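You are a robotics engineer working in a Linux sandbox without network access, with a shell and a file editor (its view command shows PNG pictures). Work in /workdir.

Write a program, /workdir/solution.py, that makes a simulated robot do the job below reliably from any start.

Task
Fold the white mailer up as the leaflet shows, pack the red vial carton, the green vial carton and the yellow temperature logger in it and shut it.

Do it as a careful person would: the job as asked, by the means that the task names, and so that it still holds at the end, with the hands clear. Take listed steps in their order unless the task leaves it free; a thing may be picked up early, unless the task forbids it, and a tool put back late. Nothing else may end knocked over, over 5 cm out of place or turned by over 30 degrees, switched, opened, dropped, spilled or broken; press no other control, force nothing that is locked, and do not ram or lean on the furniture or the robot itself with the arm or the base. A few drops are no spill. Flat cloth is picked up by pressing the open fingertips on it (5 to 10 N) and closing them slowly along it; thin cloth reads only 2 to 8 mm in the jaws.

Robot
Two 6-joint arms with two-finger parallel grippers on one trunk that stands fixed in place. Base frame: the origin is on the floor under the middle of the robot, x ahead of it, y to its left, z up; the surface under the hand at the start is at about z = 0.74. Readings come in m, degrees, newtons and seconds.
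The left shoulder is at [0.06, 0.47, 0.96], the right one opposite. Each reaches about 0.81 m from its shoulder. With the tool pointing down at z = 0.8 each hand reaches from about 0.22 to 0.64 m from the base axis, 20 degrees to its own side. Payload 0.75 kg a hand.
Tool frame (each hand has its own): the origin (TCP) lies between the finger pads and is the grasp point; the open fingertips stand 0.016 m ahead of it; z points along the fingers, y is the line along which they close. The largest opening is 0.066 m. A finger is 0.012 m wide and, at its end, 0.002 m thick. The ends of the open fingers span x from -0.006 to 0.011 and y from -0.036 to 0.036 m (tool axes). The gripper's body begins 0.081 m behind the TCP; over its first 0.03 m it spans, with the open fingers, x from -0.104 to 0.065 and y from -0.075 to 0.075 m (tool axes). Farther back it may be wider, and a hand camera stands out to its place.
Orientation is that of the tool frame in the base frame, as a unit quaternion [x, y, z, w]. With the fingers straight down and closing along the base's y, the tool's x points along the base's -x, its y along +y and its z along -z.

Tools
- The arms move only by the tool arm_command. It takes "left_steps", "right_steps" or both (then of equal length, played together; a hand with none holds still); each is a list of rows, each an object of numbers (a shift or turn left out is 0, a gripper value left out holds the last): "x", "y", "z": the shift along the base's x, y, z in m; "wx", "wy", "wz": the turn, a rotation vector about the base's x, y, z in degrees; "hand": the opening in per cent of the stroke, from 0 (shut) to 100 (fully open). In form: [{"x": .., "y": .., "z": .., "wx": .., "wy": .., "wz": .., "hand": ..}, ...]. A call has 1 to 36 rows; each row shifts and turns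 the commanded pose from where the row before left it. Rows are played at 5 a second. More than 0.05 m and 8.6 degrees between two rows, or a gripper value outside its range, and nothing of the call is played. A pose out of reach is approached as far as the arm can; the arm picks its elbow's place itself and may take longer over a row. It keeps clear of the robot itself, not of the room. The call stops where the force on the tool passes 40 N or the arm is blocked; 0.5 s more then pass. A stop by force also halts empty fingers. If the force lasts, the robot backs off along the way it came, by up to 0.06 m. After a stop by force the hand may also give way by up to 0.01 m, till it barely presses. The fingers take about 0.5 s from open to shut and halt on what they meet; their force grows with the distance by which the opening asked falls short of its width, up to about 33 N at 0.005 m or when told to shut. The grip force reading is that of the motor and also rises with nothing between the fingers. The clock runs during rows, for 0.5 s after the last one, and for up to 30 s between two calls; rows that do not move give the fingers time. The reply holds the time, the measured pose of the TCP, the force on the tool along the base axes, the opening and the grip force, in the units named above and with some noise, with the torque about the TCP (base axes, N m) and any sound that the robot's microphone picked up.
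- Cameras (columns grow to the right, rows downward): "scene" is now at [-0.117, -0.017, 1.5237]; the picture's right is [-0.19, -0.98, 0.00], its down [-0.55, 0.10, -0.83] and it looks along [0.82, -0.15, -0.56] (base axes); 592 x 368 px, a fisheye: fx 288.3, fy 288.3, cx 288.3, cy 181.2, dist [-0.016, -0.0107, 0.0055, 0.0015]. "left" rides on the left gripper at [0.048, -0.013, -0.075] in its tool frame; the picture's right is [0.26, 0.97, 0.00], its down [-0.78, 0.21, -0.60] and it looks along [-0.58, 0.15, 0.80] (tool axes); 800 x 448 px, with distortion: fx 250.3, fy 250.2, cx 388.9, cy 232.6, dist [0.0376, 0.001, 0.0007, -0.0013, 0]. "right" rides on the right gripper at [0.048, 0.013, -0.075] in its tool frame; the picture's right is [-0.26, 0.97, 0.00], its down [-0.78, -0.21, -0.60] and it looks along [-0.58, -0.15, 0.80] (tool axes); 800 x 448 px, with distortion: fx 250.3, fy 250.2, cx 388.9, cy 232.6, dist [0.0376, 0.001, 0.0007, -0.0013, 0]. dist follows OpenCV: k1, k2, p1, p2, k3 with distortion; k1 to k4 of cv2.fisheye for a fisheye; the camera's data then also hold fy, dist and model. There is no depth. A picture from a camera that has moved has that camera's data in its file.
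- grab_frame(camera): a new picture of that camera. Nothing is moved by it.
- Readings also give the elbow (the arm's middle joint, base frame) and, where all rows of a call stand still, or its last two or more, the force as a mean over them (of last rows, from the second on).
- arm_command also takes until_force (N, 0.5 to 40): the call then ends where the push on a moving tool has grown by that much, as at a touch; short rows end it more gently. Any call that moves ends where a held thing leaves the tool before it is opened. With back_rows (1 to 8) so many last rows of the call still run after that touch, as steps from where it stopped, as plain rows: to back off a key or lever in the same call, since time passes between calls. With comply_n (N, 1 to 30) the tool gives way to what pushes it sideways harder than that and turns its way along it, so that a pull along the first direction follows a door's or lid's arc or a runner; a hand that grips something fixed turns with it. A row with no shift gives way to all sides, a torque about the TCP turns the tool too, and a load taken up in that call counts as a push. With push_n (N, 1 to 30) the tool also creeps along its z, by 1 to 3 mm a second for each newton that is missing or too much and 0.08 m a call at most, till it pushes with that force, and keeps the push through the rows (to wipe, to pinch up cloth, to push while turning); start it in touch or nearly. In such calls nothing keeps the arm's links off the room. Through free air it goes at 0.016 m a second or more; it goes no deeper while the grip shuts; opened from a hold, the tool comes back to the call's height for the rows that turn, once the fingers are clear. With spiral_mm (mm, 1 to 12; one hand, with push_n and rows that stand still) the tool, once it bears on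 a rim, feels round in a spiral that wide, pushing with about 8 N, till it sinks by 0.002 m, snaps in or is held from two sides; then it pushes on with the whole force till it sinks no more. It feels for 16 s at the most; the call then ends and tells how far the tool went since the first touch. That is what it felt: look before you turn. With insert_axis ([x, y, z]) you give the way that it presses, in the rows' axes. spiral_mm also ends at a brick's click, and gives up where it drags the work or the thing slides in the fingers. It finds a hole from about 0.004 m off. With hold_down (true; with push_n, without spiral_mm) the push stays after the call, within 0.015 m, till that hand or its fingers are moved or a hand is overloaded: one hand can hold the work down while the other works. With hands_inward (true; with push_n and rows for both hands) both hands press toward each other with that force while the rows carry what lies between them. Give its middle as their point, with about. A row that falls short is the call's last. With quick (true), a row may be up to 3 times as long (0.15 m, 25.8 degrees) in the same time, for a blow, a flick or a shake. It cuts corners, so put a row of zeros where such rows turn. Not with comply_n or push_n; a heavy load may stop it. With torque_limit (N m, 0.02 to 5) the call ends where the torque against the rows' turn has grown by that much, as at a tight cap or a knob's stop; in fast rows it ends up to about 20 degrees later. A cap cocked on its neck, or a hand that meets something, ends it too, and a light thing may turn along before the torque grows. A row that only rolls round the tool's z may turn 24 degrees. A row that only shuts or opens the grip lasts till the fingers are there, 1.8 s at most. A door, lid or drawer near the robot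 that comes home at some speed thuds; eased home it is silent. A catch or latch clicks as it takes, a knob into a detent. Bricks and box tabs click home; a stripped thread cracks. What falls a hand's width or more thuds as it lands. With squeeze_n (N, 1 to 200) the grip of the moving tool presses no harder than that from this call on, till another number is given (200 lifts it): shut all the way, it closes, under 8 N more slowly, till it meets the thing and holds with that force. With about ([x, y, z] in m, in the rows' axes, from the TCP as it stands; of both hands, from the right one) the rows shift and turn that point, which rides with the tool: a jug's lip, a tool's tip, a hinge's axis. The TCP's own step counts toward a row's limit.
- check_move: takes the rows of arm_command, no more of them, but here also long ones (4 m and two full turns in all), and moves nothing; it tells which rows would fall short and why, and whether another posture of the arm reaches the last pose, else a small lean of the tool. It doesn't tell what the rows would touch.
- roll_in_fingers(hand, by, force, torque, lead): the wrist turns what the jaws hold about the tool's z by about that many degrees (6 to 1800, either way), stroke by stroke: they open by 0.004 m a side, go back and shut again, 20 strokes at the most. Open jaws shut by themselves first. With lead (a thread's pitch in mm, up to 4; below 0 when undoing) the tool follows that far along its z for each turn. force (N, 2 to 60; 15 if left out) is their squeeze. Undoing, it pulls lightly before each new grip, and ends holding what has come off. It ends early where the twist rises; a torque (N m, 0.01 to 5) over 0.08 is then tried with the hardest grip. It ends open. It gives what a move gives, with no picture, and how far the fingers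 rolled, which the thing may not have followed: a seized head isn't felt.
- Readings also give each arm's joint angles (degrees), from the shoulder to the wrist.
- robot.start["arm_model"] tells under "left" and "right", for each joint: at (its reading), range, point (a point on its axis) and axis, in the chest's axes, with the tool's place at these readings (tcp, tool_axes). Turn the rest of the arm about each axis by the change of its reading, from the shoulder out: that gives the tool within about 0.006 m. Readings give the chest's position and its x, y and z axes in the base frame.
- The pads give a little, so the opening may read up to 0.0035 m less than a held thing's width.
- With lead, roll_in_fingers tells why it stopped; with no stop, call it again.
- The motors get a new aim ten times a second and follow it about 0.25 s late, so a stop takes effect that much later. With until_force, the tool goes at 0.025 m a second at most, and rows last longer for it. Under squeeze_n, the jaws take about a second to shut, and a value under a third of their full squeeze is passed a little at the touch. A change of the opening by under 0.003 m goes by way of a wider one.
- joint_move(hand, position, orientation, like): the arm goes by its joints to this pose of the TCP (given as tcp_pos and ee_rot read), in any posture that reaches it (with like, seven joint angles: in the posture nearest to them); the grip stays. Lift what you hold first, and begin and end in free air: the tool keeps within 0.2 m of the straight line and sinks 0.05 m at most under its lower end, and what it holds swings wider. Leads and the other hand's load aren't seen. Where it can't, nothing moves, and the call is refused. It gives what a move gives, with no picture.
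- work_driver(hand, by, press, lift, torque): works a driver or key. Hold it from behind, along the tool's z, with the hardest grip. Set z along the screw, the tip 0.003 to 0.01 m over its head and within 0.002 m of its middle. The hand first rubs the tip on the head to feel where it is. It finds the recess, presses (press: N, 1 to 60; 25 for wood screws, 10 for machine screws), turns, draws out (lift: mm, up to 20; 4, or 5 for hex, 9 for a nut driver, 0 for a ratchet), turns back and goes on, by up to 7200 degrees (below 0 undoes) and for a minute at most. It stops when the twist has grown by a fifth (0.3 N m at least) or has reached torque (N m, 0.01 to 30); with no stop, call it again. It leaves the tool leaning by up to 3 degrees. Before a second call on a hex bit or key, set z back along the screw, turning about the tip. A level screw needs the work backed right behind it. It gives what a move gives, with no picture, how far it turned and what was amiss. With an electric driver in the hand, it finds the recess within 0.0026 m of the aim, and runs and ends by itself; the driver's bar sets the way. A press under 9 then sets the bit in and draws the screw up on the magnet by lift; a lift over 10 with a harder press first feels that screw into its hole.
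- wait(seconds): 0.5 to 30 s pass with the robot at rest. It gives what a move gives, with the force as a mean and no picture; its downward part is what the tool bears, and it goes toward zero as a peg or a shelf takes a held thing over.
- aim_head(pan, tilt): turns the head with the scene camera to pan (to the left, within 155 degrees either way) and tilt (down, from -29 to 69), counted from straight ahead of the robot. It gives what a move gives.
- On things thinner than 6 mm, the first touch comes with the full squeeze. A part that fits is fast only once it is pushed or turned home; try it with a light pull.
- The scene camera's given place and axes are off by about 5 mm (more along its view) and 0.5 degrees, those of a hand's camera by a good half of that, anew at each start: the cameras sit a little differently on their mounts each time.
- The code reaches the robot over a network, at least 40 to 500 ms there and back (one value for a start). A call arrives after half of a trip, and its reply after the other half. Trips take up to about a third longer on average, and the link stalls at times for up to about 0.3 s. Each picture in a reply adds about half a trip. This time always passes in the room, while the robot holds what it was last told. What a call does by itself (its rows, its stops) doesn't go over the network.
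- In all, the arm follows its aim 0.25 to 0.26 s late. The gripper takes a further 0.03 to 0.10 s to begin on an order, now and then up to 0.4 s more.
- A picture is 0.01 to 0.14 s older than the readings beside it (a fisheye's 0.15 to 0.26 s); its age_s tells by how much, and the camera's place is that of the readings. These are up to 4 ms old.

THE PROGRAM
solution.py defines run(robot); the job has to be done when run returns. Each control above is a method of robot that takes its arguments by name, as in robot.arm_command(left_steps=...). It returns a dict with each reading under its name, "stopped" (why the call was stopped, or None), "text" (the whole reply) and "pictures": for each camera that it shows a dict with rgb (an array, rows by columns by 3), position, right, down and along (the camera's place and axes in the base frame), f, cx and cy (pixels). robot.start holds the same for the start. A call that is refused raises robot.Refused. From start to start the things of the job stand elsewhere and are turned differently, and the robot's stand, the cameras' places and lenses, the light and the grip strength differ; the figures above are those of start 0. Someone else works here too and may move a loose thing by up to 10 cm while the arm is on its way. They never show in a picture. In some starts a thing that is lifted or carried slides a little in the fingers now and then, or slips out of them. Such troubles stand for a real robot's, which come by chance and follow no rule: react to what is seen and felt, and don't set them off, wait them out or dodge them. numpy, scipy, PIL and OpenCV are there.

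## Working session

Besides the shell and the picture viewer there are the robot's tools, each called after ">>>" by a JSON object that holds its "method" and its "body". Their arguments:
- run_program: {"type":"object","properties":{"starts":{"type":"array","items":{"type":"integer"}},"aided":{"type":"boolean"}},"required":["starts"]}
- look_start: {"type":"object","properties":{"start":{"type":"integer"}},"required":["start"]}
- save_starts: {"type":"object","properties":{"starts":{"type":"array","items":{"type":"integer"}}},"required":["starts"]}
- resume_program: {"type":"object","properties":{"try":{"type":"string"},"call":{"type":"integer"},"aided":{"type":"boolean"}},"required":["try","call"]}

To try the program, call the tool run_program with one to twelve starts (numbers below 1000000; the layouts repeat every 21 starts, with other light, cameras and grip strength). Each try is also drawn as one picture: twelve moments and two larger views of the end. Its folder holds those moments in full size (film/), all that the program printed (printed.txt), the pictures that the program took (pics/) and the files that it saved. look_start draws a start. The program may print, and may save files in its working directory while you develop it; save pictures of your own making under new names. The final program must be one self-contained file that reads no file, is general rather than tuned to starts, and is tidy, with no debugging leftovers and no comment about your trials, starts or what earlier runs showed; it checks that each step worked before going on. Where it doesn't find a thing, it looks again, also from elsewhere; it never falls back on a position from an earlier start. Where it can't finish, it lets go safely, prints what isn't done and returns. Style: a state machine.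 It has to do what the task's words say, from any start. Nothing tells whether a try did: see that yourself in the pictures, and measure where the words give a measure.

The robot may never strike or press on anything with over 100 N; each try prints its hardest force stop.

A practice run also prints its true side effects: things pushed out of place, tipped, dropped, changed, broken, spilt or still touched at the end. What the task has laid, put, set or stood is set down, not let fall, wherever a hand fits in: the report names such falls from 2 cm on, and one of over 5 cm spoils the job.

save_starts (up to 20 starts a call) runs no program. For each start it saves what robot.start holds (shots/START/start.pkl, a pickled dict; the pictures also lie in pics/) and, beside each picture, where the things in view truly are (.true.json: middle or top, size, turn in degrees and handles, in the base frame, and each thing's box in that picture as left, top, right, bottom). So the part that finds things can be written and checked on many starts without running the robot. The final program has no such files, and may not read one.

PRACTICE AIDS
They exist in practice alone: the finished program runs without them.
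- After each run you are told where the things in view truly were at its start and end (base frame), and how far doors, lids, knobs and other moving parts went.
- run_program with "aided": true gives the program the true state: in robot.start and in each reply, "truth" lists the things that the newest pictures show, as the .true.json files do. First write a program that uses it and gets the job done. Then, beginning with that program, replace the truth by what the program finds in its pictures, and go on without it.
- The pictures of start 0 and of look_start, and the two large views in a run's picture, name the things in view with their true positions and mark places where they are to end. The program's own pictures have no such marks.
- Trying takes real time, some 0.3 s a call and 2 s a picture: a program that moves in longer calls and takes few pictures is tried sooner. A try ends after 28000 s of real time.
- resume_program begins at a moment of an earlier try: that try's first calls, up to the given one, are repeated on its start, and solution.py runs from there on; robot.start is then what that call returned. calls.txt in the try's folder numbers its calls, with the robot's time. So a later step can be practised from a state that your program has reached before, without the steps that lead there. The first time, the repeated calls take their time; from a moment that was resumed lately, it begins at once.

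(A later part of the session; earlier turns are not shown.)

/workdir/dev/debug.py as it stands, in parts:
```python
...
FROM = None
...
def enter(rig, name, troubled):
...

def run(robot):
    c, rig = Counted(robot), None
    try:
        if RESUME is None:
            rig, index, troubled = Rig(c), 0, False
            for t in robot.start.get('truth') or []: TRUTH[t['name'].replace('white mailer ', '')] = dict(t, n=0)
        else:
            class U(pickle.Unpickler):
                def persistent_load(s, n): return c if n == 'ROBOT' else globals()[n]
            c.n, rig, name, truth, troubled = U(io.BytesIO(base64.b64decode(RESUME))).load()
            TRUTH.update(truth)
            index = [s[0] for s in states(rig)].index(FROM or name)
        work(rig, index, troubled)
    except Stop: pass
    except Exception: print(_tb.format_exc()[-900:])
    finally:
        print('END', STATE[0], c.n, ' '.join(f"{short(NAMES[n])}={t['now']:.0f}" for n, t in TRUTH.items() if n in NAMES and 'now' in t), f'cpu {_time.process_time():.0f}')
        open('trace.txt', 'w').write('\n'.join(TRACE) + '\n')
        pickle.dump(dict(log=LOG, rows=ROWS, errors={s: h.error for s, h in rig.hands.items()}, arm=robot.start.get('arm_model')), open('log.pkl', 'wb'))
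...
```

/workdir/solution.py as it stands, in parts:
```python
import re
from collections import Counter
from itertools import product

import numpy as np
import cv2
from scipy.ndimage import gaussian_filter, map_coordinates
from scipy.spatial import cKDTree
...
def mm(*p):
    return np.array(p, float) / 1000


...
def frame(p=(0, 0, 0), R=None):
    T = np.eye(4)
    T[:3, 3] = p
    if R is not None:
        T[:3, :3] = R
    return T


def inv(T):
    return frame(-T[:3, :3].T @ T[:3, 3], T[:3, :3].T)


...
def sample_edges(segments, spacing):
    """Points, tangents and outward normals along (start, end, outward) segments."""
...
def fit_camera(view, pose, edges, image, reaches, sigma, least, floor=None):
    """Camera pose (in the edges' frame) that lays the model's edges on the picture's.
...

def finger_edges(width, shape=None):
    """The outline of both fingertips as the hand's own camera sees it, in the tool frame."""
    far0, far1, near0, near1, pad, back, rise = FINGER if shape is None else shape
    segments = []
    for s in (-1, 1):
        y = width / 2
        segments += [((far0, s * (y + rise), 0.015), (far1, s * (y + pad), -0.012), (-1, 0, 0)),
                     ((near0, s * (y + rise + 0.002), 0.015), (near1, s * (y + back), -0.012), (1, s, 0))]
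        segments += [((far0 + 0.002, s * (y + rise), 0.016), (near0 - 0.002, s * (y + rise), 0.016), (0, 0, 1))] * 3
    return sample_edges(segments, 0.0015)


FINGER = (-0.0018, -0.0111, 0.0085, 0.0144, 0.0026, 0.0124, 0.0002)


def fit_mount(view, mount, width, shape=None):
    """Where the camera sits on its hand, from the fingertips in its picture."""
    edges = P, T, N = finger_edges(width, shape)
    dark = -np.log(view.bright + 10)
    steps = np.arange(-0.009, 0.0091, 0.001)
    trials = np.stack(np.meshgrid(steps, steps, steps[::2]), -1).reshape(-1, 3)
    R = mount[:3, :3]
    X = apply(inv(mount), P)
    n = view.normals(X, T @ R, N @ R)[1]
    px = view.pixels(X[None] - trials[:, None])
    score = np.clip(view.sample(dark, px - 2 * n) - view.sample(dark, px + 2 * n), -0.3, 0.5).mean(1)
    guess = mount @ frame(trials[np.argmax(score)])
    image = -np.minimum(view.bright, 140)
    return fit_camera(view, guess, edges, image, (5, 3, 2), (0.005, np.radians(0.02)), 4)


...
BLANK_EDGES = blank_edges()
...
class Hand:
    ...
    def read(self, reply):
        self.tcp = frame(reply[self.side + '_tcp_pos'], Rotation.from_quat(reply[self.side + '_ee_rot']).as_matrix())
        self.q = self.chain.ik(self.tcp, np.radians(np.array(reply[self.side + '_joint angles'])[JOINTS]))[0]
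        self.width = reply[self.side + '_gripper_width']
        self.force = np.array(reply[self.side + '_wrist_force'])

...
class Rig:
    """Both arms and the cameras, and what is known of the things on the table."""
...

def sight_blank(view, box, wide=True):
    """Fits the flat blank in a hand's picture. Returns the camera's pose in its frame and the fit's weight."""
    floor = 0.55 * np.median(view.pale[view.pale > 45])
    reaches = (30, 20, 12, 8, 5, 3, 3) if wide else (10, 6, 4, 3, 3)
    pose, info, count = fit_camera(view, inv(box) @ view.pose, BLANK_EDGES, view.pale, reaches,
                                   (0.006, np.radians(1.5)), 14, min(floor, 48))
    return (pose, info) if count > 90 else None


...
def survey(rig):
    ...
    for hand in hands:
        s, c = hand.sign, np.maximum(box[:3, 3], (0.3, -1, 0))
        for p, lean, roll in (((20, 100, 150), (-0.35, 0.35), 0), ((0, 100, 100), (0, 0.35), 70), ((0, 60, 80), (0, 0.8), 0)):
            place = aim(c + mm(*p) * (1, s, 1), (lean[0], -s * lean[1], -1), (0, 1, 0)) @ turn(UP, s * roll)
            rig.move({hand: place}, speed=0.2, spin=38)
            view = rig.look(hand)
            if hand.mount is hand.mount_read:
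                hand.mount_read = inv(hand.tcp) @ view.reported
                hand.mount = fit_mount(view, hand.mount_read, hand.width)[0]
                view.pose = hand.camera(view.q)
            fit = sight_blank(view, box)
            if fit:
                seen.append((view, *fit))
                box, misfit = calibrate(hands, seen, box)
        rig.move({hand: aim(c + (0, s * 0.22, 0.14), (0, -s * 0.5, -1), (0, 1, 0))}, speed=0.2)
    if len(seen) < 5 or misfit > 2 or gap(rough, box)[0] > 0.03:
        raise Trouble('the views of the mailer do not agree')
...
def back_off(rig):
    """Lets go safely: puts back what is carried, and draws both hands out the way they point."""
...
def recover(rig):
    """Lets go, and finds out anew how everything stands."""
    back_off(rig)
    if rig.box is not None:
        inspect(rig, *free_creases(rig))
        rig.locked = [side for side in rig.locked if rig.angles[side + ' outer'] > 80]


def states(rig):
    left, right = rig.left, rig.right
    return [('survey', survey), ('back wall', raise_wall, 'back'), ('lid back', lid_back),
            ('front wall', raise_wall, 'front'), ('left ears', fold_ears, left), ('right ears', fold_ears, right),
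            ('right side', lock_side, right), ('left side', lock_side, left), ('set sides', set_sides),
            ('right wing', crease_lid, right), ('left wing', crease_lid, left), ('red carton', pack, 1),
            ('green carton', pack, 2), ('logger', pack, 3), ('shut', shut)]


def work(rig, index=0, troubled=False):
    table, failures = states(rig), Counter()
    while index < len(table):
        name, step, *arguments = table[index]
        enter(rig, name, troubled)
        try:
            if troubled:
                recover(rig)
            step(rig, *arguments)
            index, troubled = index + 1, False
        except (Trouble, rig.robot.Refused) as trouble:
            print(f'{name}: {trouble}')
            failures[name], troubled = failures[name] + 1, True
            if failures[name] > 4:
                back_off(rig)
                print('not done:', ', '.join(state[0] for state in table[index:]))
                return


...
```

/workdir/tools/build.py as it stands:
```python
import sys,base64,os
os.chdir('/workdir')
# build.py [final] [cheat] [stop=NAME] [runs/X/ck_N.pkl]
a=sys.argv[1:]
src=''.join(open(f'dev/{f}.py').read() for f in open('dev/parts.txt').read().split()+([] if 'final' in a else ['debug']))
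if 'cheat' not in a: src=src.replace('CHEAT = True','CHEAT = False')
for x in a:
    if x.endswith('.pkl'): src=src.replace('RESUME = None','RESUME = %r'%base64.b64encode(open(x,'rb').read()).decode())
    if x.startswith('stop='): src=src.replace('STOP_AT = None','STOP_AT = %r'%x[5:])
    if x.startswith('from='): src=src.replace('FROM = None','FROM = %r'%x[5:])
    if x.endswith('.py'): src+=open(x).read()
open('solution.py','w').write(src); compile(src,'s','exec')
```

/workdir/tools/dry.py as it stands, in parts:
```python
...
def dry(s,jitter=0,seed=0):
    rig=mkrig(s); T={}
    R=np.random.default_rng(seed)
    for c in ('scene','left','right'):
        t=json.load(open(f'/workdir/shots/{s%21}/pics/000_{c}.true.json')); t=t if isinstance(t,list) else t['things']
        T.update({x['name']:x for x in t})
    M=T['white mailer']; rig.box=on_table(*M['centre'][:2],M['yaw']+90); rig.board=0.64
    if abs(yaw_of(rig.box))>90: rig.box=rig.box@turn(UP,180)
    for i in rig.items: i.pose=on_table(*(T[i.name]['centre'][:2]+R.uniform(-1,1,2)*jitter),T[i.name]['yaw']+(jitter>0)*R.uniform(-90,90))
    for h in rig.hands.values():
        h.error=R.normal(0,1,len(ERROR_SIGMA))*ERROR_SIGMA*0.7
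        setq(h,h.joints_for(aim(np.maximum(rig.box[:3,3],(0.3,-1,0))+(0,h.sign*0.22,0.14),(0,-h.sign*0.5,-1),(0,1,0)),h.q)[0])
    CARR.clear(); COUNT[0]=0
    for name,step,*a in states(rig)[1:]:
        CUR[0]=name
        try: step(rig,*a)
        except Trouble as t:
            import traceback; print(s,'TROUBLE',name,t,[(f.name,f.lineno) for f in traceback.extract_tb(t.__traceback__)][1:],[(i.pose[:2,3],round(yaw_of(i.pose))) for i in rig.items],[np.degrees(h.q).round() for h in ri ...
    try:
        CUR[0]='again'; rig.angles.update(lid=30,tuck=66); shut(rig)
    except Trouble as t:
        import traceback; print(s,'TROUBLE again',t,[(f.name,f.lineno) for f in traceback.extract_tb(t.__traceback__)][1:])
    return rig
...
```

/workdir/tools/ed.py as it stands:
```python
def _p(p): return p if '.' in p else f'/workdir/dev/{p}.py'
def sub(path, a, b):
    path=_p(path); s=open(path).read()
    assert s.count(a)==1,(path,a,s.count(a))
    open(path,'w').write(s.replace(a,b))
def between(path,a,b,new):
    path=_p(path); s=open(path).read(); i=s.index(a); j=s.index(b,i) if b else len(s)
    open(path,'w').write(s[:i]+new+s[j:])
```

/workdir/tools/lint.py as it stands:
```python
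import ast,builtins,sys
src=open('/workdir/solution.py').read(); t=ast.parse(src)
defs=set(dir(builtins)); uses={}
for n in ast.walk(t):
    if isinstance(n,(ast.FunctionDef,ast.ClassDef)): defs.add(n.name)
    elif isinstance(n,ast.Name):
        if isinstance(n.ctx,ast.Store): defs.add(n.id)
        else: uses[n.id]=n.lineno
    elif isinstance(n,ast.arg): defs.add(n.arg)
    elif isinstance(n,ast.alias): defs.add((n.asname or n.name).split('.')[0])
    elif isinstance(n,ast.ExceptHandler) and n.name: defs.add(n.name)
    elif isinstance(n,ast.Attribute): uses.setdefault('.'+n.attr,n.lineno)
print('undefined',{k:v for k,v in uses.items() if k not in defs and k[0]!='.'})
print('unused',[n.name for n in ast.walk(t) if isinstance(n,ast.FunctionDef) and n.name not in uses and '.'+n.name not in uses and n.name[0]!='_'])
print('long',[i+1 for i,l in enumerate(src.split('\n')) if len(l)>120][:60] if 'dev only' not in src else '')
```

```bash
cd /workdir && cat dev/model.py dev/track.py | cut -c1-140
```

```text
# ---------------------------------------------------------------- the mailer
# Its frame: origin on the table under the middle of the floor, x toward the lid, y left, z up.

CARD = 0.003
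TABLE = 0.74
FACING = {'back': 1, 'front': -1}


def mirrored(half):
    return half + [(u, -v) for u, v in reversed(half)]


def build_panels():
    """name -> (parent, a point of the crease, its axis, outline), all as on the flat blank."""
    table = {'floor': (None, (0, 0), (1, 0), mirrored([(-54, 93), (54, 93)])),
             'front': ('floor', (-54, 0), (0, 1), mirrored([(-117, 90), (-54, 90)])),
             'back': ('floor', (54, 0), (0, -1), mirrored([(54, 90), (117, 90)])),
             'lid': ('back', (117, 0), (0, -1), mirrored([(117, 82), (221.5, 82)])),
             'tuck': ('lid', (221.5, 0), (0, -1),
                      mirrored([(221.5, 77.5), (258, 77.5), (268, 75), (275.5, 67), (277.5, 58)]))}
    ear = [(57, 90), (57, 135), (61, 139), (99.5, 139), (113.5, 114), (115, 90)]
    for s, side in ((1, 'left'), (-1, 'right')):
        for name, parent, v, shape in (
                ('front ear', 'front', 90, [(-u, v) for u, v in reversed(ear)]),
                ('back ear', 'back', 90, ear),
                ('outer', 'floor', 93.2, [(-55, 93.2), (-55, 156.3), (55, 156.3), (55, 93.2)]),
                ('top', side + ' outer', 156.3, [(-51, 156.3), (-51, 163.1), (51, 163.1), (51, 156.3)]),
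                ('inner', side + ' top', 163.1, [(-51, 163.1), (-48, 224), (48, 224), (51, 163.1)]),
                ('wing', 'lid', 82, [(120, 82), (125, 98), (135, 111), (148, 124), (164, 135.5), (196, 135.5),
                                     (215, 82)])):
            table[side + ' ' + name] = (parent, (0, s * v), (s, 0), [(a, s * b) for a, b in shape[::s]])
    return {name: (parent, np.r_[np.array(point) / 1000, CARD / 2], np.r_[axis, 0.0], np.array(shape) / 1000)
            for name, (parent, point, axis, shape) in table.items()}


PANELS = build_panels()
CREASES = list(PANELS)[1:]


def folded(name, angles):
    """Takes points of a panel from the flat blank to where they are with the creases at these angles."""
    parent, point, axis, _ = PANELS[name]
    if parent is None:
        return np.eye(4)
    return folded(parent, angles) @ turn(axis, angles.get(name, 0), point)


def panel_grid(outline, spacing):
    """Points spread over a flat panel and round its rim."""
    low, high = outline.min(0), outline.max(0)
    grid = np.stack(np.meshgrid(*map(np.arange, low + spacing / 2, high, [spacing] * 2)), -1).reshape(-1, 2)
    inner = [p for p in grid if cv2.pointPolygonTest(np.float32(outline), tuple(p), False) > 0]
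    rim = sample_edges([(a, b, 0) for a, b in zip(outline, np.roll(outline, -1, 0))], spacing)[0]
    points = np.vstack([outline, rim, *inner])
    return np.c_[points, np.full(len(points), CARD / 2)]


GRIDS = {name: panel_grid(panel[3], 0.012) for name, panel in PANELS.items()}


def blank_edges():
    """The flat blank's free edges and its slots."""
    runs = [[(277.5, 0), (277.5, 58), (275.5, 67), (268, 75), (258, 77.5), (224, 77.5)],
            [(214, 85), (196, 135.5), (164, 135.5), (148, 124), (135, 111), (125, 98)],
            [(114.8, 95), (113.5, 114), (99.5, 139), (62, 139)], [(55, 141), (55, 154)],
            [(50.7, 165), (48, 224), (40, 224)], [(14, 224), (-14, 224)], [(-40, 224), (-48, 224), (-50.7, 165)],
            [(-55, 154), (-55, 141)], [(-62, 139), (-99.5, 139), (-113.5, 114), (-114.8, 95)],
            [(-117, 88), (-117, 13)]]
    runs += [[(u - 11.5, 89), (u + 11.5, 89), (u + 11.5, 84), (u - 11.5, 84), (u - 11.5, 89)] for u in (-27.5, 27.5)]
    segments = []
    for run in runs:
        for a, b in zip(run, run[1:]):
            du, dv = unit(np.subtract(b, a))
            for s in (1, -1):
                segments.append(((a[0] / 1e3, s * a[1] / 1e3, CARD), (b[0] / 1e3, s * b[1] / 1e3, CARD),
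                                 (dv, -s * du, 0)))
    return sample_edges(segments, 0.004)


BLANK_EDGES = blank_edges()


def on_table(x, y, yaw, z=TABLE):
    return shift(x, y, z) @ turn((0, 0, 1), yaw)


def yaw_of(T):
    return np.degrees(np.arctan2(T[1, 0], T[0, 0]))


def find_blank(view):
    """Rough place of the flat blank in a picture, by laying its shape over the table's plane; or None."""
    cell = 0.004
    x, y = np.arange(-0.1, 0.85, cell), np.arange(-0.6, 0.6, cell)
    X, Y = np.meshgrid(x, y, indexing='ij')
    px = view.project(np.stack([X, Y, np.full_like(X, TABLE)], -1))
    grey = np.where(view.inside(px), view.sample(view.pale, px), 0)
    desk = grey[(X > 0.25) & (X < 0.62) & (np.abs(Y) < 0.45) & (grey > 0)]
    low, high = np.percentile(desk, [35, 93])
    white = np.where(grey > (low + high) / 2, 1, np.where(grey > 0.65 * low, -1, 0)).astype(np.float32)
    half, best = 76, (0, None)
    for yaw in range(-90, 91, 3):
        R = turn((0, 0, 1), yaw)[:2, :2]
        shape = np.zeros((2 * half + 1,) * 2, np.uint8)
        for panel in PANELS.values():
            cv2.fillPoly(shape, [np.round((panel[3] @ R.T)[:, ::-1] / cell + half).astype(np.int32)], 1)
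        kernel = 2.0 * shape - cv2.dilate(shape, np.ones((11, 11), np.uint8))
        score = cv2.filter2D(white, -1, kernel.astype(np.float32), borderType=cv2.BORDER_CONSTANT)
        i, j = np.unravel_index(np.argmax(score), score.shape)
        if score[i, j] / np.abs(kernel).sum() > best[0]:
            best = (score[i, j] / np.abs(kernel).sum(), on_table(x[i], y[j], yaw))
    return best[1] if best[0] > 0.4 else None


# ---------------------------------------------------------------- the things to pack

class Item:
    """A box-shaped thing; its frame lies on the table under its middle, with x along its length."""

    def __init__(self, name, size, place, hue, spread, vivid):
        self.name, self.size = name, mm(*size)
        self.place = place      # where it is laid across the floor of the mailer, mm to the left of the middle
        self.hue, self.spread, self.vivid = hue, spread, vivid
        self.pose = None
        self.packed = False

    def points(self, place=None):
        steps = [np.linspace(-0.5, 0.5, 5), np.linspace(-0.5, 0.5, 3), np.linspace(0, 1, 3)]
        return apply(self.pose if place is None else place, np.stack(np.meshgrid(*steps), -1).reshape(-1, 3) * self.size)


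# ---------------------------------------------------------------- following the mailer as it is folded

def panel_rims():
    """Points round all panels of the flat blank: panel, place, tangent, outward normal, and crease (-1 if cut)."""
    parts = []
    for k, (name, (parent, _, _, outline)) in enumerate(PANELS.items()):
        middle, segments = np.r_[outline.mean(0), CARD / 2], []
        for a, b in zip(outline, np.roll(outline, -1, 0)):
            a, b = np.r_[a, CARD / 2], np.r_[b, CARD / 2]
            out = unit(cross(b - a, UP))
            segments.append((a, b, out * np.sign(out @ (a - middle))))
        for p, t, n in zip(*sample_edges(segments, 0.005)):
            kin = [m for m in PANELS if (m == parent or PANELS[m][0] == name)
                   and cv2.pointPolygonTest(np.float32(PANELS[m][3]), tuple((p + 0.002 * n)[:2]), False) > 0]
            crease = -1 if not kin else CREASES.index(name if kin[0] == parent else kin[0])
            tab, notch = abs(p[1]) > 0.22 and 0.014 < abs(p[0]) < 0.04, p[0] < -0.11 and abs(p[1]) < 0.013
            if not tab and not notch:
                parts.append((k, p, t, n, crease))
    return [np.array(column) for column in zip(*parts)]


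def panel_bounds():
    """For each panel the lines (normal, offset) that bound it."""
    bounds = np.zeros((len(PANELS), 10, 3))
    for k, panel in enumerate(PANELS.values()):
        hull = cv2.convexHull(np.float32(panel[3]))[:, 0].astype(float)
        for i, (a, b) in enumerate(zip(hull, np.roll(hull, -1, 0))):
            normal = unit((b[1] - a[1], a[0] - b[0]))
            bounds[k, i] = *normal, -normal @ a
    return bounds


def carried_by(name):
    return [] if name == 'floor' else [name] + carried_by(PANELS[name][0])


RIMS, BOUNDS = panel_rims(), panel_bounds()
CARRIED = np.array([[crease in carried_by(name) for crease in CREASES] for name in PANELS])
SWING = {'front': (0, 172), 'back': (0, 172), 'lid': (-100, 96), 'tuck': (-20, 128), 'ear': (-60, 120),
         'outer': (0, 100), 'top': (-12, 100), 'inner': (-12, 112), 'wing': (-40, 120)}
CURLS = ((6, 6), (56, 22), (56, 52), (80, 100))       # a side flap's outer creases: straight, half rolled, locked


def panel_poses(box, angles):
    poses = {}
    for name, (parent, point, axis, _) in PANELS.items():
        poses[name] = poses[parent] @ turn(axis, angles[name], point) if parent else box
    return np.array(list(poses.values()))


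def depths(poses, eye, points):
    """For rays from the eye through points: the share of the way at which each panel is met (inf if never)."""
    R, origin = poses[:, :3, :3], poses[:, None, :3, 3]
    start, way = (eye - origin) @ R, (points - eye) @ R
    share = (CARD / 2 - start[..., 2]) / (way[..., 2] + 1e-12)
    hit = start[..., :2] + share[..., None] * way[..., :2]
    within = (BOUNDS[..., :2] @ hit.transpose(0, 2, 1) + BOUNDS[..., 2:]).max(1) <= 0
    return np.where(within & (share > 0), share, np.inf)


class Sight:
    """The edges of the mailer that one picture should show, and how well it does show them."""

    def __init__(self, rig, view):
        self.view, self.told, self.board = view, view.pose, rig.board
        self.sigma = np.r_[np.repeat((0.003, np.radians(0.7)) if view.hand else (0.0005, np.radians(0.04)), 3), 0.3]
        self.blur = 1.0 if view.hand else 1.3
        balls = [hand.balls(hand.q) for hand in rig.hands.values()]
        balls += [(apply(item.pose, [(x, 0, item.size[2] / 2) for x in (-0.018, 0.018)]), [0.026] * 2)
                  for item in rig.items if item.pose is not None]
        centres, radii = np.vstack([b[0] for b in balls]) - view.pose[:3, 3], np.concatenate([b[1] for b in balls])
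        ahead = np.linalg.norm(centres, axis=1) > radii + 0.02
        self.centres, self.radii = centres[ahead], radii[ahead]

    def lay(self, poses, angles):
        """Finds the edge points that are in view, and which of them stand out against the table."""
        view, (panel, P, T, N, crease) = self.view, RIMS
        eye, R = view.pose[:3, 3], poses[panel, :3, :3]
        P, T, N, Z = (R @ P[..., None])[..., 0] + poses[panel, :3, 3], (R @ T[..., None])[..., 0], (R @ N[..., None])[..., 0], R[..., 2]
        far = np.linalg.norm(P - eye, axis=1)
        ray = (P - eye) / far[:, None]
        across = np.cross(T, ray)
        length = np.linalg.norm(across, axis=1)
        across *= (np.sign((across * N).sum(1)) / (length + 1e-9))[:, None]
        along = ray @ self.centres.T
        masked = ((self.centres ** 2).sum(1) - along ** 2 < self.radii ** 2) & (along > 0) & (along < far[:, None] + 0.01)
        under_deck = (eye[0] < DECK[1, 0]) & (eye[0] + ray[:, 0] * (0.9 - eye[2]) / (ray[:, 2] + 1e-9) < 0.15)
        keep = np.flatnonzero((length > 0.3) & ~masked.any(1) & ~under_deck & (ray @ view.pose[:3, 2] > 0.3) & view.inside(view.project(P), 
        keep = keep[depths(poses, eye, P[keep]).min(0) > 1 - 0.002 / far[keep]]
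        P, T, Z, across, ray, far, panel, crease, length = (a[keep] for a in (P, T, Z, across, ray, far, panel, crease, length))
        rim = P + Z * np.sign((Z * across).sum(1))[:, None] * CARD / 2
        face = P - Z * np.sign((Z * ray).sum(1))[:, None] * CARD / 2
        beyond = rim + across * (0.001 + 2 * far / view.focal[0])[:, None]
        foot = eye + ray * ((TABLE - eye[2]) / np.minimum(ray[:, 2], -1e-3))[:, None]
        free = np.isinf(depths(poses, eye, beyond).min(0)) & (foot[:, 0] < self.board - 0.01) & (np.abs(foot[:, 1]) < 0.9)
        bent = np.r_[np.abs([angles[name] for name in CREASES]), 180][crease] > 30
        use = free | bent
        self.points, self.free, self.panel = np.where(free[:, None], rim, face)[use], free[use], panel[use]
        camera = view.pose[:3, :3]
        self.px, self.normal = view.normals(apply(inv(view.pose), self.points), T[use] @ camera, across[use] @ camera)
        weight = (length * np.minimum(1, 0.005 * view.focal[0] / far / 2.5))[use]
        cell = np.unique((self.px // 3) @ (1, 1000), return_inverse=True)[1]       # edges that coincide count once
        self.weight = weight / np.maximum(1, np.bincount(cell, weight)[cell] / 1.2)

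    def contrast(self, px, normal, free, span):
        """How much like the expected edges the picture is at these pixels; about 1 for a clear edge."""
        inner, outer, view = px - span * normal, px + span * normal, self.view
        step = (view.sample(view.card, inner[..., free, :]) - view.sample(view.card, outer[..., free, :])) / 0.5
        shade = np.abs(view.sample(view.light, inner[..., ~free, :]) - view.sample(view.light, outer[..., ~free, :])) / 0.25
        out = np.zeros(px.shape[:-1])
        out[..., free], out[..., ~free] = step, shade
        return out

    def score(self, motions=None, span=1.5, every=1):
        """The evidence for the edges as laid, or for each of several motions of them."""
        points, normal, free, weight = (a[::every] for a in (self.points, self.normal, self.free, self.weight))
        if motions is None:
            px = self.px[::every]
        else:
            M = inv(self.view.pose) @ motions
            px = self.view.pixels(points @ M[:, :3, :3].transpose(0, 2, 1) + M[:, None, :3, 3])
        found = np.clip(self.contrast(px, normal, free, span * self.blur), -0.5, 1) * self.view.inside(px)
        return (found - 0.35) @ (weight * np.where(free, 1, 0.6))

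    def offsets(self, reach):
        """How far outward of each point its edge lies in the picture, and the weight of that finding."""
        s = np.arange(-reach, reach + 0.1, 0.5)
        line = self.contrast(self.px + s[:, None, None] * self.normal, self.normal, self.free, self.blur)
        k, i = np.argmax(line * (1 - 0.5 * (s[:, None] / reach) ** 2), 0).clip(1, len(s) - 2), np.arange(len(self.px))
        bend = line[k - 1, i] - 2 * line[k, i] + line[k + 1, i]
        fine = 0.25 * (line[k - 1, i] - line[k + 1, i]) / np.where(bend < -1e-6, bend, -1e9)
        return s[k] + fine.clip(-0.5, 0.5), np.clip(2 * line[k, i] - 0.4, 0, 1) * self.weight * np.where(self.free, 1, 0.4)


def lay_all(sights, box, angles):
    poses = panel_poses(box, angles)
    for sight in sights:
        sight.lay(poses, angles)
    return poses


def search_pose(sights, box, angles, far, step, swing, notch):
    """The best of the mailer's places on a grid round the given one."""
    lay_all(sights, box, angles)
    shifts, turns = np.arange(-far, far + 1e-6, step), np.arange(-swing, swing + 1e-6, notch)
    trials = np.stack(np.meshgrid(shifts, shifts, turns), -1).reshape(-1, 3)
    places = np.array([turn(UP, a) for a in turns])[np.searchsorted(turns, trials[:, 2])]
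    places[:, :2, 3] = trials[:, :2]
    score = sum(sight.score(box @ places @ inv(box), step / 0.002, 1 + len(sight.px) // 150) for sight in sights)
    return box @ places[np.argmax(score - 2 * ((trials / (far, far, swing)) ** 2).sum(1))]


def search_angle(sights, box, angles, name):
    """The angles with the best one for a crease; for a side flap also with the best of the shapes that it takes."""
    def merit(trial):
        poses = lay_all(sights, box, trial)
        low = min(apply(T, GRIDS[panel])[:, 2].min() for T, panel in zip(poses, PANELS))
        change = max(abs(trial[crease] - angles[crease]) for crease in CREASES)
        return sum(sight.score(span=2) for sight in sights) - 2 * min(1, change / 30) - 50 * (low < TABLE - 0.006)

    side, kind = name.split()[0], name.split()[-1]
    shapes = [{side + ' top': top, side + ' inner': inner} for top, inner in CURLS if kind == 'outer'
              if abs(top + inner - angles[side + ' top'] - angles[side + ' inner']) > 12]
    swing = np.arange(SWING[kind][0], SWING[kind][1] + 1, 4.0)
    return max([angles] + [{**angles, **shape, name: angle} for shape in [{}] + shapes for angle in swing], key=merit)


def refine(sights, box, angles, loose, free):
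    """Lays the model's edges on the pictures' by least squares over pose, angles and small errors of the cameras."""
    size = 3 + len(CREASES)
    sigma = np.r_[0.01, 0.01, 0.1, np.radians([10 if name in loose else 2.5 if name in free else 0.01 for name in CREASES]),
                  np.concatenate([sight.sigma for sight in sights])]
    x, start, first = np.zeros(len(sigma)), box, angles
    for reach in (5, 4, 3, 2, 2):
        poses = lay_all(sights, box, angles)
        axes = np.array([T[:3, :3] @ PANELS[name][2] for T, name in zip(poses[1:], CREASES)])
        hinges = np.array([apply(T, PANELS[name][1]) for T, name in zip(poses[1:], CREASES)])
        rows, wanted, weights = [], [], []
        for i, sight in enumerate(sights):
            view, P = sight.view, sight.points
            G = np.stack([((view.project(P + d) - sight.px) * sight.normal).sum(1) / 1e-4 for d in np.eye(3) * 1e-4], 1)
            J = np.zeros((len(P), len(x)))
            J[:, :2], J[:, 2] = G[:, :2], np.cross(P - box[:3, 3], G)[:, 2]
            J[:, 3:size] = (np.cross(P[:, None] - hinges, G[:, None]) * axes).sum(2) * CARRIED[sight.panel]
            J[:, size + 7 * i:size + 7 * i + 7] = np.c_[-G, -np.cross(P - view.pose[:3, 3], G), sight.free]
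            offset, weight = sight.offsets(reach)
            offset -= sight.free * x[size + 7 * i + 6]      # blur makes light card look a little larger
            rows.append(J), wanted.append(offset), weights.append(weight)
        J, wanted, weights, change = np.vstack(rows), np.concatenate(wanted), np.concatenate(weights), 0 * x
        for scale in (reach, reach / 2, reach / 3, reach / 3):
            w = 0.5 * weights / (1 + ((wanted - J @ change) / scale) ** 2) ** 2
            change = np.linalg.solve(J.T @ (J * w[:, None]) + np.diag(sigma ** -2.0), J.T @ (w * wanted) - x / sigma ** 2)
        x = x + change
        box = on_table(*(start[:2, 3] + x[:2]), yaw_of(start) + np.degrees(x[2]))
        angles = {name: first[name] + turned for name, turned in zip(CREASES, np.degrees(x[3:size]))}
        for sight, d in zip(sights, x[size:].reshape(-1, 7)):
            sight.view.pose = nudged(sight.told, d[:6])
    return box, angles


def agreement(sights, box, angles):
    """The share of the mailer's outline that the pictures show where the model has it."""
    lay_all(sights, box, angles)
    found = np.concatenate([(s.contrast(s.px, s.normal, s.free, 1.5 * s.blur) > 0.5)[s.free] for s in sights])
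    return found.sum() / (len(found) + 10)


def track(rig, views, loose):
    """Updates the mailer's pose and angles from pictures; the loose creases may have turned by any amount."""
    for wide in (0, 0.12, 0.25):
        sights = [Sight(rig, view) for view in views]
        box, angles = rig.box, dict(rig.angles)
        if wide:
            box = search_pose(sights[:1], box, angles, wide, 0.005 + wide / 40, 40, 5)
        box = search_pose(sights, box, angles, 0.016, 0.004, 12, 2)
        for name in loose:
            angles = search_angle(sights, box, angles, name)
        box, angles = refine(sights, box, angles, loose, free_creases(rig))
        share = agreement(sights, box, angles)
        rig.sights = sights
        for sight in sights:
            sight.view.pose = sight.told
        if share > (0.55 if wide else 0.7):
            rig.box, rig.angles = box, angles
            return share
        loose = [*loose, *free_creases(rig)]
    raise Trouble('the mailer is not where and how it should be')


def free_creases(rig):
    """The creases that no locked side wall holds."""
    held = [f'{side} {name}' for side in rig.locked for name in ('front ear', 'back ear', 'top', 'inner')]
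    return [name for name in CREASES if name not in held + ['front', 'back'] * bool(held)]


# ---------------------------------------------------------------- finding the other things

def find_board(view, box):
    """How far ahead the leaflet's board stands on the table; the flat blank lies at box."""
    x, y = np.arange(0.4, 0.95, 0.003), np.arange(-0.3, 0.21, 0.02)
    points = np.stack(np.meshgrid(x, y, TABLE), -1)[:, :, 0]
    light = view.sample(view.light, view.project(points))
    blank = cKDTree(apply(box, np.vstack(list(GRIDS.values())))).query(points)[0] < 0.02
    white = light > np.median(light[(points[..., 0] < 0.58) & ~blank]) + 0.3
    feet = [x[i] for row, covered in zip(white, blank) for i in np.flatnonzero(row[1:] & ~row[:-1])
            if not covered[i] and not covered[i:].any() and row[i + 1:i + 8].mean() > 0.6 and row[i:i + 60].mean() > 0.5
            and not row[max(0, i - 12):i].any() and x[i] < 0.75]
    return np.percentile(feet, 20) if len(feet) > 3 else 0.6


def coloured(view, item, label=True):
    """The pixels of a thing (the thickest patch of its colour on the table, and its label) and their place; or None."""
    coarse = view.rgb[::4, ::4]
    rgb = view.rgb / np.median(coarse / (coarse.mean(2, keepdims=True) + 1), (0, 1))
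    hue, saturation, value = cv2.split(cv2.cvtColor(np.float32(rgb), cv2.COLOR_RGB2HSV))
    mask = (np.abs((hue - item.hue + 180) % 360 - 180) < item.spread) & (saturation > item.vivid) & (saturation * value > 18)
    px = np.argwhere(mask)[:, ::-1]
    if len(px) < 12:
        return None
    places = view.on_plane(px, TABLE + 0.02)
    pixel = np.linalg.norm(places - view.pose[:3, 3], axis=1) / view.focal[0]
    depth = (cv2.distanceTransform(np.uint8(mask), cv2.DIST_L2, 3)[mask] - 0.6) * pixel
    depth *= ((places[:, :2] > (0.08, -0.65)) & (places[:, :2] < (0.75, 0.52))).all(1)
    k = np.argmax(depth)
    if depth[k] < 0.003:
        return None
    near = np.zeros_like(mask)
    near[mask] = np.linalg.norm(places - places[k], axis=1) < 0.085
    reach = int(0.07 / pixel[k])
    around = view.light[max(0, px[k, 1] - reach):px[k, 1] + reach, max(0, px[k, 0] - reach):px[k, 0] + reach]
    for pixels in (near | (view.light > np.percentile(around, 60) + 0.3) & label & view.fisheye, near):
        labels = cv2.connectedComponents(cv2.dilate(np.uint8(pixels), np.ones((3, 3))))[1]
        found = np.argwhere(pixels & (labels == labels[px[k, 1], px[k, 0]]))[:, ::-1].astype(float)
        places = view.on_plane(found, TABLE + 0.02)
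        if np.linalg.norm(places - places.mean(0), axis=1).max() < 0.07:
            break
    return found, places.mean(0)


def fit_item(item, view, patch, z=TABLE):
    """The pose at which a thing's outline fits its patch in a picture, and the share of the outline that does."""
    angles = np.radians(np.arange(0, 360, 15))
    ways = np.array([np.cos(angles), np.sin(angles)])
    corners = np.stack(np.meshgrid((-0.5, 0.5), (-0.5, 0.5), (0, 1)), -1).reshape(-1, 3) * item.size
    px, middle = patch
    best, pixel = np.r_[middle[:2], 0], np.linalg.norm(middle - view.pose[:3, 3]) / view.focal[0]
    for far, swing in ((0.036, 1.6), (0.008, 0.25), (0.002, 0.06)):
        steps = np.linspace(-1, 1, 15)
        trials = best + np.stack(np.meshgrid(far * steps, far * steps, swing * steps), -1).reshape(-1, 3)
        flat = trials[:, :1] + 1j * trials[:, 1:2] + np.exp(1j * trials[:, 2:]) * (corners[:, 0] + 1j * corners[:, 1])
        points = np.stack([flat.real, flat.imag, 0 * flat.real + z + corners[:, 2]], -1)
        misses = ((view.project(points) @ ways).max(1) - (px @ ways).max(0) - 0.2) * pixel / (0.001 + pixel / 2 + far / 10)
        k = np.argmin((np.hypot(1, misses) * np.where(misses > 0, 1, 2) - (misses <= 0)).sum(1))     # some may be hidden
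        best = trials[k]
    return on_table(*best[:2], np.degrees(best[2]), z), (np.abs(misses[k]) < 2.5).mean()


def notice(rig, item, view):
    """Whether a picture shows a thing; its pose is taken from there unless it lies about where it was."""
    patch = coloured(view, item)
    if patch and (item.pose is None or np.hypot(*(patch[1] - item.pose[:3, 3])[:2]) > 0.04):
        item.pose = fit_item(item, view, patch)[0]
    return bool(patch)


def sight_item(rig, item, hand):
    """Takes a thing's pose from the hand that is over it, or roughly from the head. Tells whether it is sure."""
    fits = []
    for camera in (hand, None):
        view = rig.look(camera)
        patch = coloured(view, item)
        if patch:
            fits.append(fit_item(item, view, patch, TABLE + CARD * in_mailer(rig, patch[1])))
            if camera and fits[0][1] > 0.75:
                break
    if not fits:
        item.pose = None
        raise Trouble(f'the {item.name} is gone')
    place = max(fits, key=lambda fit: fit[1])[0]
    at_rest = gap(place, item.pose)[0] < 0.008
    item.pose = place if place[:3, 0] @ item.pose[:3, 0] > 0 else place @ turn(UP, 180)
    return camera is hand and at_rest


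def in_mailer(rig, point):
    return bool((np.abs(apply(inv(rig.box), point)[:2]) < (0.06, 0.093)).all())


def place_across(rig, item, view):
    """How far to the left of the mailer's middle a thing lies in it (mm), seen from the head; or None."""
    patch = coloured(view, item, label=False)
    if patch:
        points = apply(inv(rig.box), view.on_plane(patch[0], TABLE + CARD + item.size[2]))
        low, high = np.percentile(points[:, 1], (3, 97))
        if in_mailer(rig, patch[1]) and high - low < item.size[1] + 0.012:
            return 500 * (low + high)
    return None
```

```bash
cd /workdir && rm -rf old/dev106 && cp -r dev old/dev106 && grep -n "sights\|shape\|wide\| q = \|_track(" dev/debug.py | cut -c1-160; grep -ln "rig.sights\|\.sights" tools/*.py; python3 - <<'E'
exec(open('/workdir/tools/ed.py').read())
sub('kin', '''import re
from collections import Counter
from itertools import product

import numpy as np
import cv2
''', '''"""Folds the white mailer, packs the two vial cartons and the temperature logger in it, and shuts it.

The program is a state machine (see states and run, at the end). Every state looks, acts and then checks its result.
The mailer is followed in the cameras' pictures as a model of hinged panels, and the arms' errors are calibrated on
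the flat blank. Poses are 4 x 4 matrices in the base frame; lengths are in metres and angles in degrees, but for the
joints' and where a comment says otherwise.
"""
import re
from contextlib import suppress
from functools import partial
from itertools import product

import cv2
import numpy as np
''')
sub('view', '''def finger_edges(width, shape=None):
    """The outline of both fingertips as the hand's own camera sees it, in the tool frame."""
    far0, far1, near0, near1, pad, back, rise = FINGER if shape is None else shape
    segments = []
    for s in (-1, 1):
        y = width / 2
        segments += [((far0, s * (y + rise), 0.015), (far1, s * (y + pad), -0.012), (-1, 0, 0)),
                     ((near0, s * (y + rise + 0.002), 0.015), (near1, s * (y + back), -0.012), (1, s, 0))]
        segments += [((far0 + 0.002, s * (y + rise), 0.016), (near0 - 0.002, s * (y + rise), 0.016), (0, 0, 1))] * 3
    return sample_edges(segments, 0.0015)


FINGER = (-0.0018, -0.0111, 0.0085, 0.0144, 0.0026, 0.0124, 0.0002)


def fit_mount(view, mount, width, shape=None):
    """Where the camera sits on its hand, from the fingertips in its picture."""
    edges = P, T, N = finger_edges(width, shape)
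''', '''def finger_edges(width):
    """The outline of both fingertips as the hand's own camera sees it, in the tool frame."""
    y, segments = 500 * width, []
    for s in (-1, 1):
        segments += [(mm(-1.8, s * (y + 0.2), 15), mm(-11.1, s * (y + 2.6), -12), (-1, 0, 0)),
                     (mm(8.5, s * (y + 2.2), 15), mm(14.4, s * (y + 12.4), -12), (1, s, 0))]
        segments += [(mm(0.2, s * (y + 0.2), 16), mm(6.5, s * (y + 0.2), 16), (0, 0, 1))] * 3
    return sample_edges(segments, 0.0015)


def fit_mount(view, mount, width):
    """Where the camera sits on its hand, from the fingertips in its picture."""
    edges = P, T, N = finger_edges(width)
''')
sub('view', "return fit_camera(view, guess, edges, image, (5, 3, 2), (0.005, np.radians(0.02)), 4)", "return fit_camera(view, guess, edges, image, (5, 3, 2), (0.005, np.radians(0.02)), 4)[0]")
sub('steps', "fit_mount(view, hand.mount_read, hand.width)[0]", "fit_mount(view, hand.mount_read, hand.width)")
sub('calib', "def sight_blank(view, box, wide=True):", "def sight_blank(view, box):")
sub('calib', """    reaches = (30, 20, 12, 8, 5, 3, 3) if wide else (10, 6, 4, 3, 3)
    pose, info, count = fit_camera(view, inv(box) @ view.pose, BLANK_EDGES, view.pale, reaches,""", """    pose, info, count = fit_camera(view, inv(box) @ view.pose, BLANK_EDGES, view.pale, (30, 20, 12, 8, 5, 3, 3),""")
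sub('track', "        rig.sights = sights\n", "")
sub('track', """            rig.box, rig.angles = box, angles
            return share
""", """            rig.box, rig.angles = box, angles
            return
""")
between('steps', "def states(rig):", None, '''def give_up(rig, undone):
    """Lets go as far as the arms will move, and tells what is left of the job."""
    with suppress(Trouble, rig.robot.Refused):
        back_off(rig)
    print('not done:', ', '.join(undone))


# ---------------------------------------------------------------- the state machine

RETRIES = 4


def states(rig):
    """The states of the job with their actions, in the leaflet's order."""
    return {'survey': survey,
            'back wall': partial(raise_wall, wall='back'),
            'lid back': lid_back,
            'front wall': partial(raise_wall, wall='front'),
            'left ears': partial(fold_ears, hand=rig.left),
            'right ears': partial(fold_ears, hand=rig.right),
            'right side': partial(lock_side, hand=rig.right),
            'left side': partial(lock_side, hand=rig.left),
            'set sides': set_sides,
            'right wing': partial(crease_lid, hand=rig.right),
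            'left wing': partial(crease_lid, hand=rig.left),
            'red carton': partial(pack, count=1),
            'green carton': partial(pack, count=2),
            'logger': partial(pack, count=3),
            'shut': shut}


def run(robot):
    """A state that has worked leads to the next; one that has failed leads through 'recover' back to itself."""
    rig = Rig(robot)
    actions = states(rig)
    undone, actions['recover'] = list(actions), recover
    state, failures = undone[0], 0
    while state not in ('done', 'give up'):
        try:
            actions[state](rig)
        except (Trouble, robot.Refused, ValueError, IndexError, cv2.error) as trouble:      # the last three: a bad picture
            print(f'{state}: {trouble}')
            failures += 1
            state = 'recover' if failures <= RETRIES else 'give up'
        else:
            if state != 'recover':
                undone, failures = undone[1:], 0
            state = undone[0] if undone else 'done'
    if undone:
        give_up(rig, undone)
''')
sub('debug', "def run(robot):", '''def work(rig, index=0, troubled=False):
    table, failures = list(states(rig).items()), 0
    while index < len(table):
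        name, step = table[index]
        enter(rig, name, troubled)
        try:
            if troubled: recover(rig)
            step(rig)
            index, troubled, failures = index + 1, False, 0
        except (Trouble, rig.robot.Refused) as trouble:
            print(f'{name}: {trouble}')
            failures, troubled = failures + 1, True
            if failures > RETRIES: return give_up(rig, [s[0] for s in table[index:]])


def run(robot):''')
sub('debug', "index = [s[0] for s in states(rig)].index(FROM or name)", "index = list(states(rig)).index(FROM or name)")
sub('/workdir/tools/dry.py', "for name,step,*a in states(rig)[1:]:", "for name,step in list(states(rig).items())[1:]:")
sub('/workdir/tools/dry.py', "try: step(rig,*a)", "try: step(rig)")
E
sed -n 108,127p dev/debug.py | cut -c1-150; sed -n 1,21p dev/debug.py | cut -c1-200; python3 tools/build.py final; python3 tools/lint.py; awk 'length>120 {print NR": "$0}' solution.py
```

```text
116:    (B, ang), before, q = e['true'], rig.box, 0
117:    try: q = _track(rig, views, loose)
119:        e['got'] = rig.box, dict(rig.angles); rig.sights = None
tools/tt.py

def true_item(item):
    t = TRUTH[item.name]
    return on_table(*t['centre'][:2], t['yaw'])


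def track(rig, views, loose=()):
    e = entry(rig, 'track', views, loose=loose)
    (B, ang), before, q = e['true'], rig.box, 0
    try: q = _track(rig, views, loose)
    finally:
        e['got'] = rig.box, dict(rig.angles); rig.sights = None
        d = inv(before) @ rig.box
        s = f"  #{len(LOG) - 1} q{q:.2f} box {I(rig.box[:2, 3] * 1e3)},{yaw_of(rig.box):.0f} moved {I(d[:2, 3] * 1e3)},{yaw_of(d):.0f} " + ' '.join(f'
        if B is not None:
            d = inv(B) @ rig.box
            s += f" ERR {I(d[:2, 3] * 1e3)},{yaw_of(d):.1f} " + ' '.join(f'{short(n)}:{rig.angles[n] - a:+.0f}' for n, a in ang.items() if abs(rig.ang
        note(s)




# ================================================================ dev only
import pickle, base64, io, sys as _sys, time as _time, traceback as _tb
np.set_printoptions(suppress=True, precision=1, linewidth=200)
RESUME = None
CHEAT = True
STOP_AT = None
FROM = None
MOST = 6
TROUBLES = []
NAMES = {'front wall': 'front', 'back wall': 'back', 'lid': 'lid', 'tuck flap': 'tuck'}
CENTRES = {'floor': (0, 0), 'front': (-0.0855, 0), 'back': (0.0855, 0), 'lid': (0.170, 0)}
for s_, n_ in ((1, 'left'), (-1, 'right')):
    NAMES.update({n_ + ' ' + a: n_ + ' ' + b for a, b in (('front ear', 'front ear'), ('back ear', 'back ear'), ('outer wall', 'outer'), ('wall top', 'top'), ('inner wall', 'inner'), ('lid wing', 'win
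    CENTRES.update({n_ + ' outer': (0, s_ * 0.1247), n_ + ' top': (0, s_ * 0.1597), n_ + ' inner': (0, s_ * 0.1935)})
TRUTH, SHOWN, LOG, TRACE, ROWS = {}, {}, [], [], []
short = lambda n: n.replace('left ', 'L').replace('right ', 'R').replace('front ear', 'fe').replace('back ear', 'be')
I = lambda v: ','.join(f'{x:.0f}' for x in v)


undefined {}
unused []
long [417, 442, 674, 974, 981, 983, 985, 990, 1004, 1027, 1066, 1087, 1150, 1186, 1187, 1246, 1365, 1550, 1559, 1581, 1716, 1719, 1722, 1952, 1965, 2011, 2246, 2301]
417:         return apply(self.pose if place is None else place, np.stack(np.meshgrid(*steps), -1).reshape(-1, 3) * self.size)
442:     return (np.linalg.norm(centres[:, None] - np.clip(centres[:, None], *SOLIDS.transpose(1, 0, 2)), axis=2).min(1) - radii).min()
674:         board = np.stack(np.meshgrid(self.board, np.arange(-0.33, 0.22, 0.03), np.arange(0, 0.3, 0.03)), -1).reshape(-1, 3)
974:         P, T, N, Z = (R @ P[..., None])[..., 0] + poses[panel, :3, 3], (R @ T[..., None])[..., 0], (R @ N[..., None])[..., 0], R[..., 2]
981:         masked = ((self.centres ** 2).sum(1) - along ** 2 < self.radii ** 2) & (along > 0) & (along < far[:, None] + 0.01)
983:         keep = np.flatnonzero((length > 0.3) & ~masked.any(1) & ~under_deck & (ray @ view.pose[:3, 2] > 0.3) & view.inside(view.project(P), 6))
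985:         P, T, Z, across, ray, far, panel, crease, length = (a[keep] for a in (P, T, Z, across, ray, far, panel, crease, length))
990:         free = np.isinf(depths(poses, eye, beyond).min(0)) & (foot[:, 0] < self.board - 0.01) & (np.abs(foot[:, 1]) < 0.9)
1004:         shade = np.abs(view.sample(view.light, inner[..., ~free, :]) - view.sample(view.light, outer[..., ~free, :])) / 0.25
1027:         return s[k] + fine.clip(-0.5, 0.5), np.clip(2 * line[k, i] - 0.4, 0, 1) * self.weight * np.where(self.free, 1, 0.4)
1066:     sigma = np.r_[0.01, 0.01, 0.1, np.radians([10 if name in loose else 2.5 if name in free else 0.01 for name in CREASES]),
1087:             change = np.linalg.solve(J.T @ (J * w[:, None]) + np.diag(sigma ** -2.0), J.T @ (w * wanted) - x / sigma ** 2)
1150:     mask = (np.abs((hue - item.hue + 180) % 360 - 180) < item.spread) & (saturation > item.vivid) & (saturation * value > 18)
1186:         misses = ((view.project(points) @ ways).max(1) - (px @ ways).max(0) - 0.2) * pixel / (0.001 + pixel / 2 + far / 10)
1187:         k = np.argmin((np.hypot(1, misses) * np.where(misses > 0, 1, 2) - (misses <= 0)).sum(1))     # some may be hidden
1246:     """Lowers fingertips (hand -> pose) till they touch, and trims the hands' heights so that they just do at these poses."""
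1365:                     (at(22, -3.5), load(22)), (at(45, -5), load(45)), (at(55, -10), load(45) / 2), (at(55, -10), 0 * UP)])
1550: LIFT = [(262, 70, 56, 66), (240, 12, 59, 66), (180, 12, 59, 66), (176, 22, 59, 66), (162, 42, 57, 66), (140, 60, 54, 66),
1559:     return {side + ' outer': 90, side + ' top': 80, side + ' inner': 100, side + ' front ear': 90, side + ' back ear': 90}
1581:     if rig.angles[hand.side + ' top'] > 25:      # a flap that was rolled before yields at its ridge, so is pushed below it
1716:     packing = in_mailer(rig, way[-1][:3, 3])        # there the camera has to be on the lid's side, and the hand lean off it
1719:     for roll, pitch in ((0, 0.25), (0, 0), (0, 0.5), (12, 0.25), (22, 0.25), (30, 0.25), (0, 0.9), (20, 0.6), (35, 0.6)):
1722:             grasp, places = grip_on(start, item, end, side, pitch), [grip_on(place, item, other, 0, pitch) for place in way]
1952:     u, z = (-6, 6) if item.place else (5, 14)      # the fingers that hold the logger keep their thick parts off the cartons
1965:         if (not same and not in_the_way(points, 0.008) and points[:, 1].max() < 0.39 and others.query(points)[0].min() > 0.026
2011:         for p, lean, roll in (((20, 100, 150), (-0.35, 0.35), 0), ((0, 100, 100), (0, 0.35), 70), ((0, 60, 80), (0, 0.8), 0)):
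2246:             inside = rig.box is not None and in_mailer(rig, hand.tip[:3, 3]) and hand.opening > 0.033 and hand.tip[2, 3] < TABLE + 0.012
2301:         except (Trouble, robot.Refused, ValueError, IndexError, cv2.error) as trouble:      # the last three: a bad picture
```

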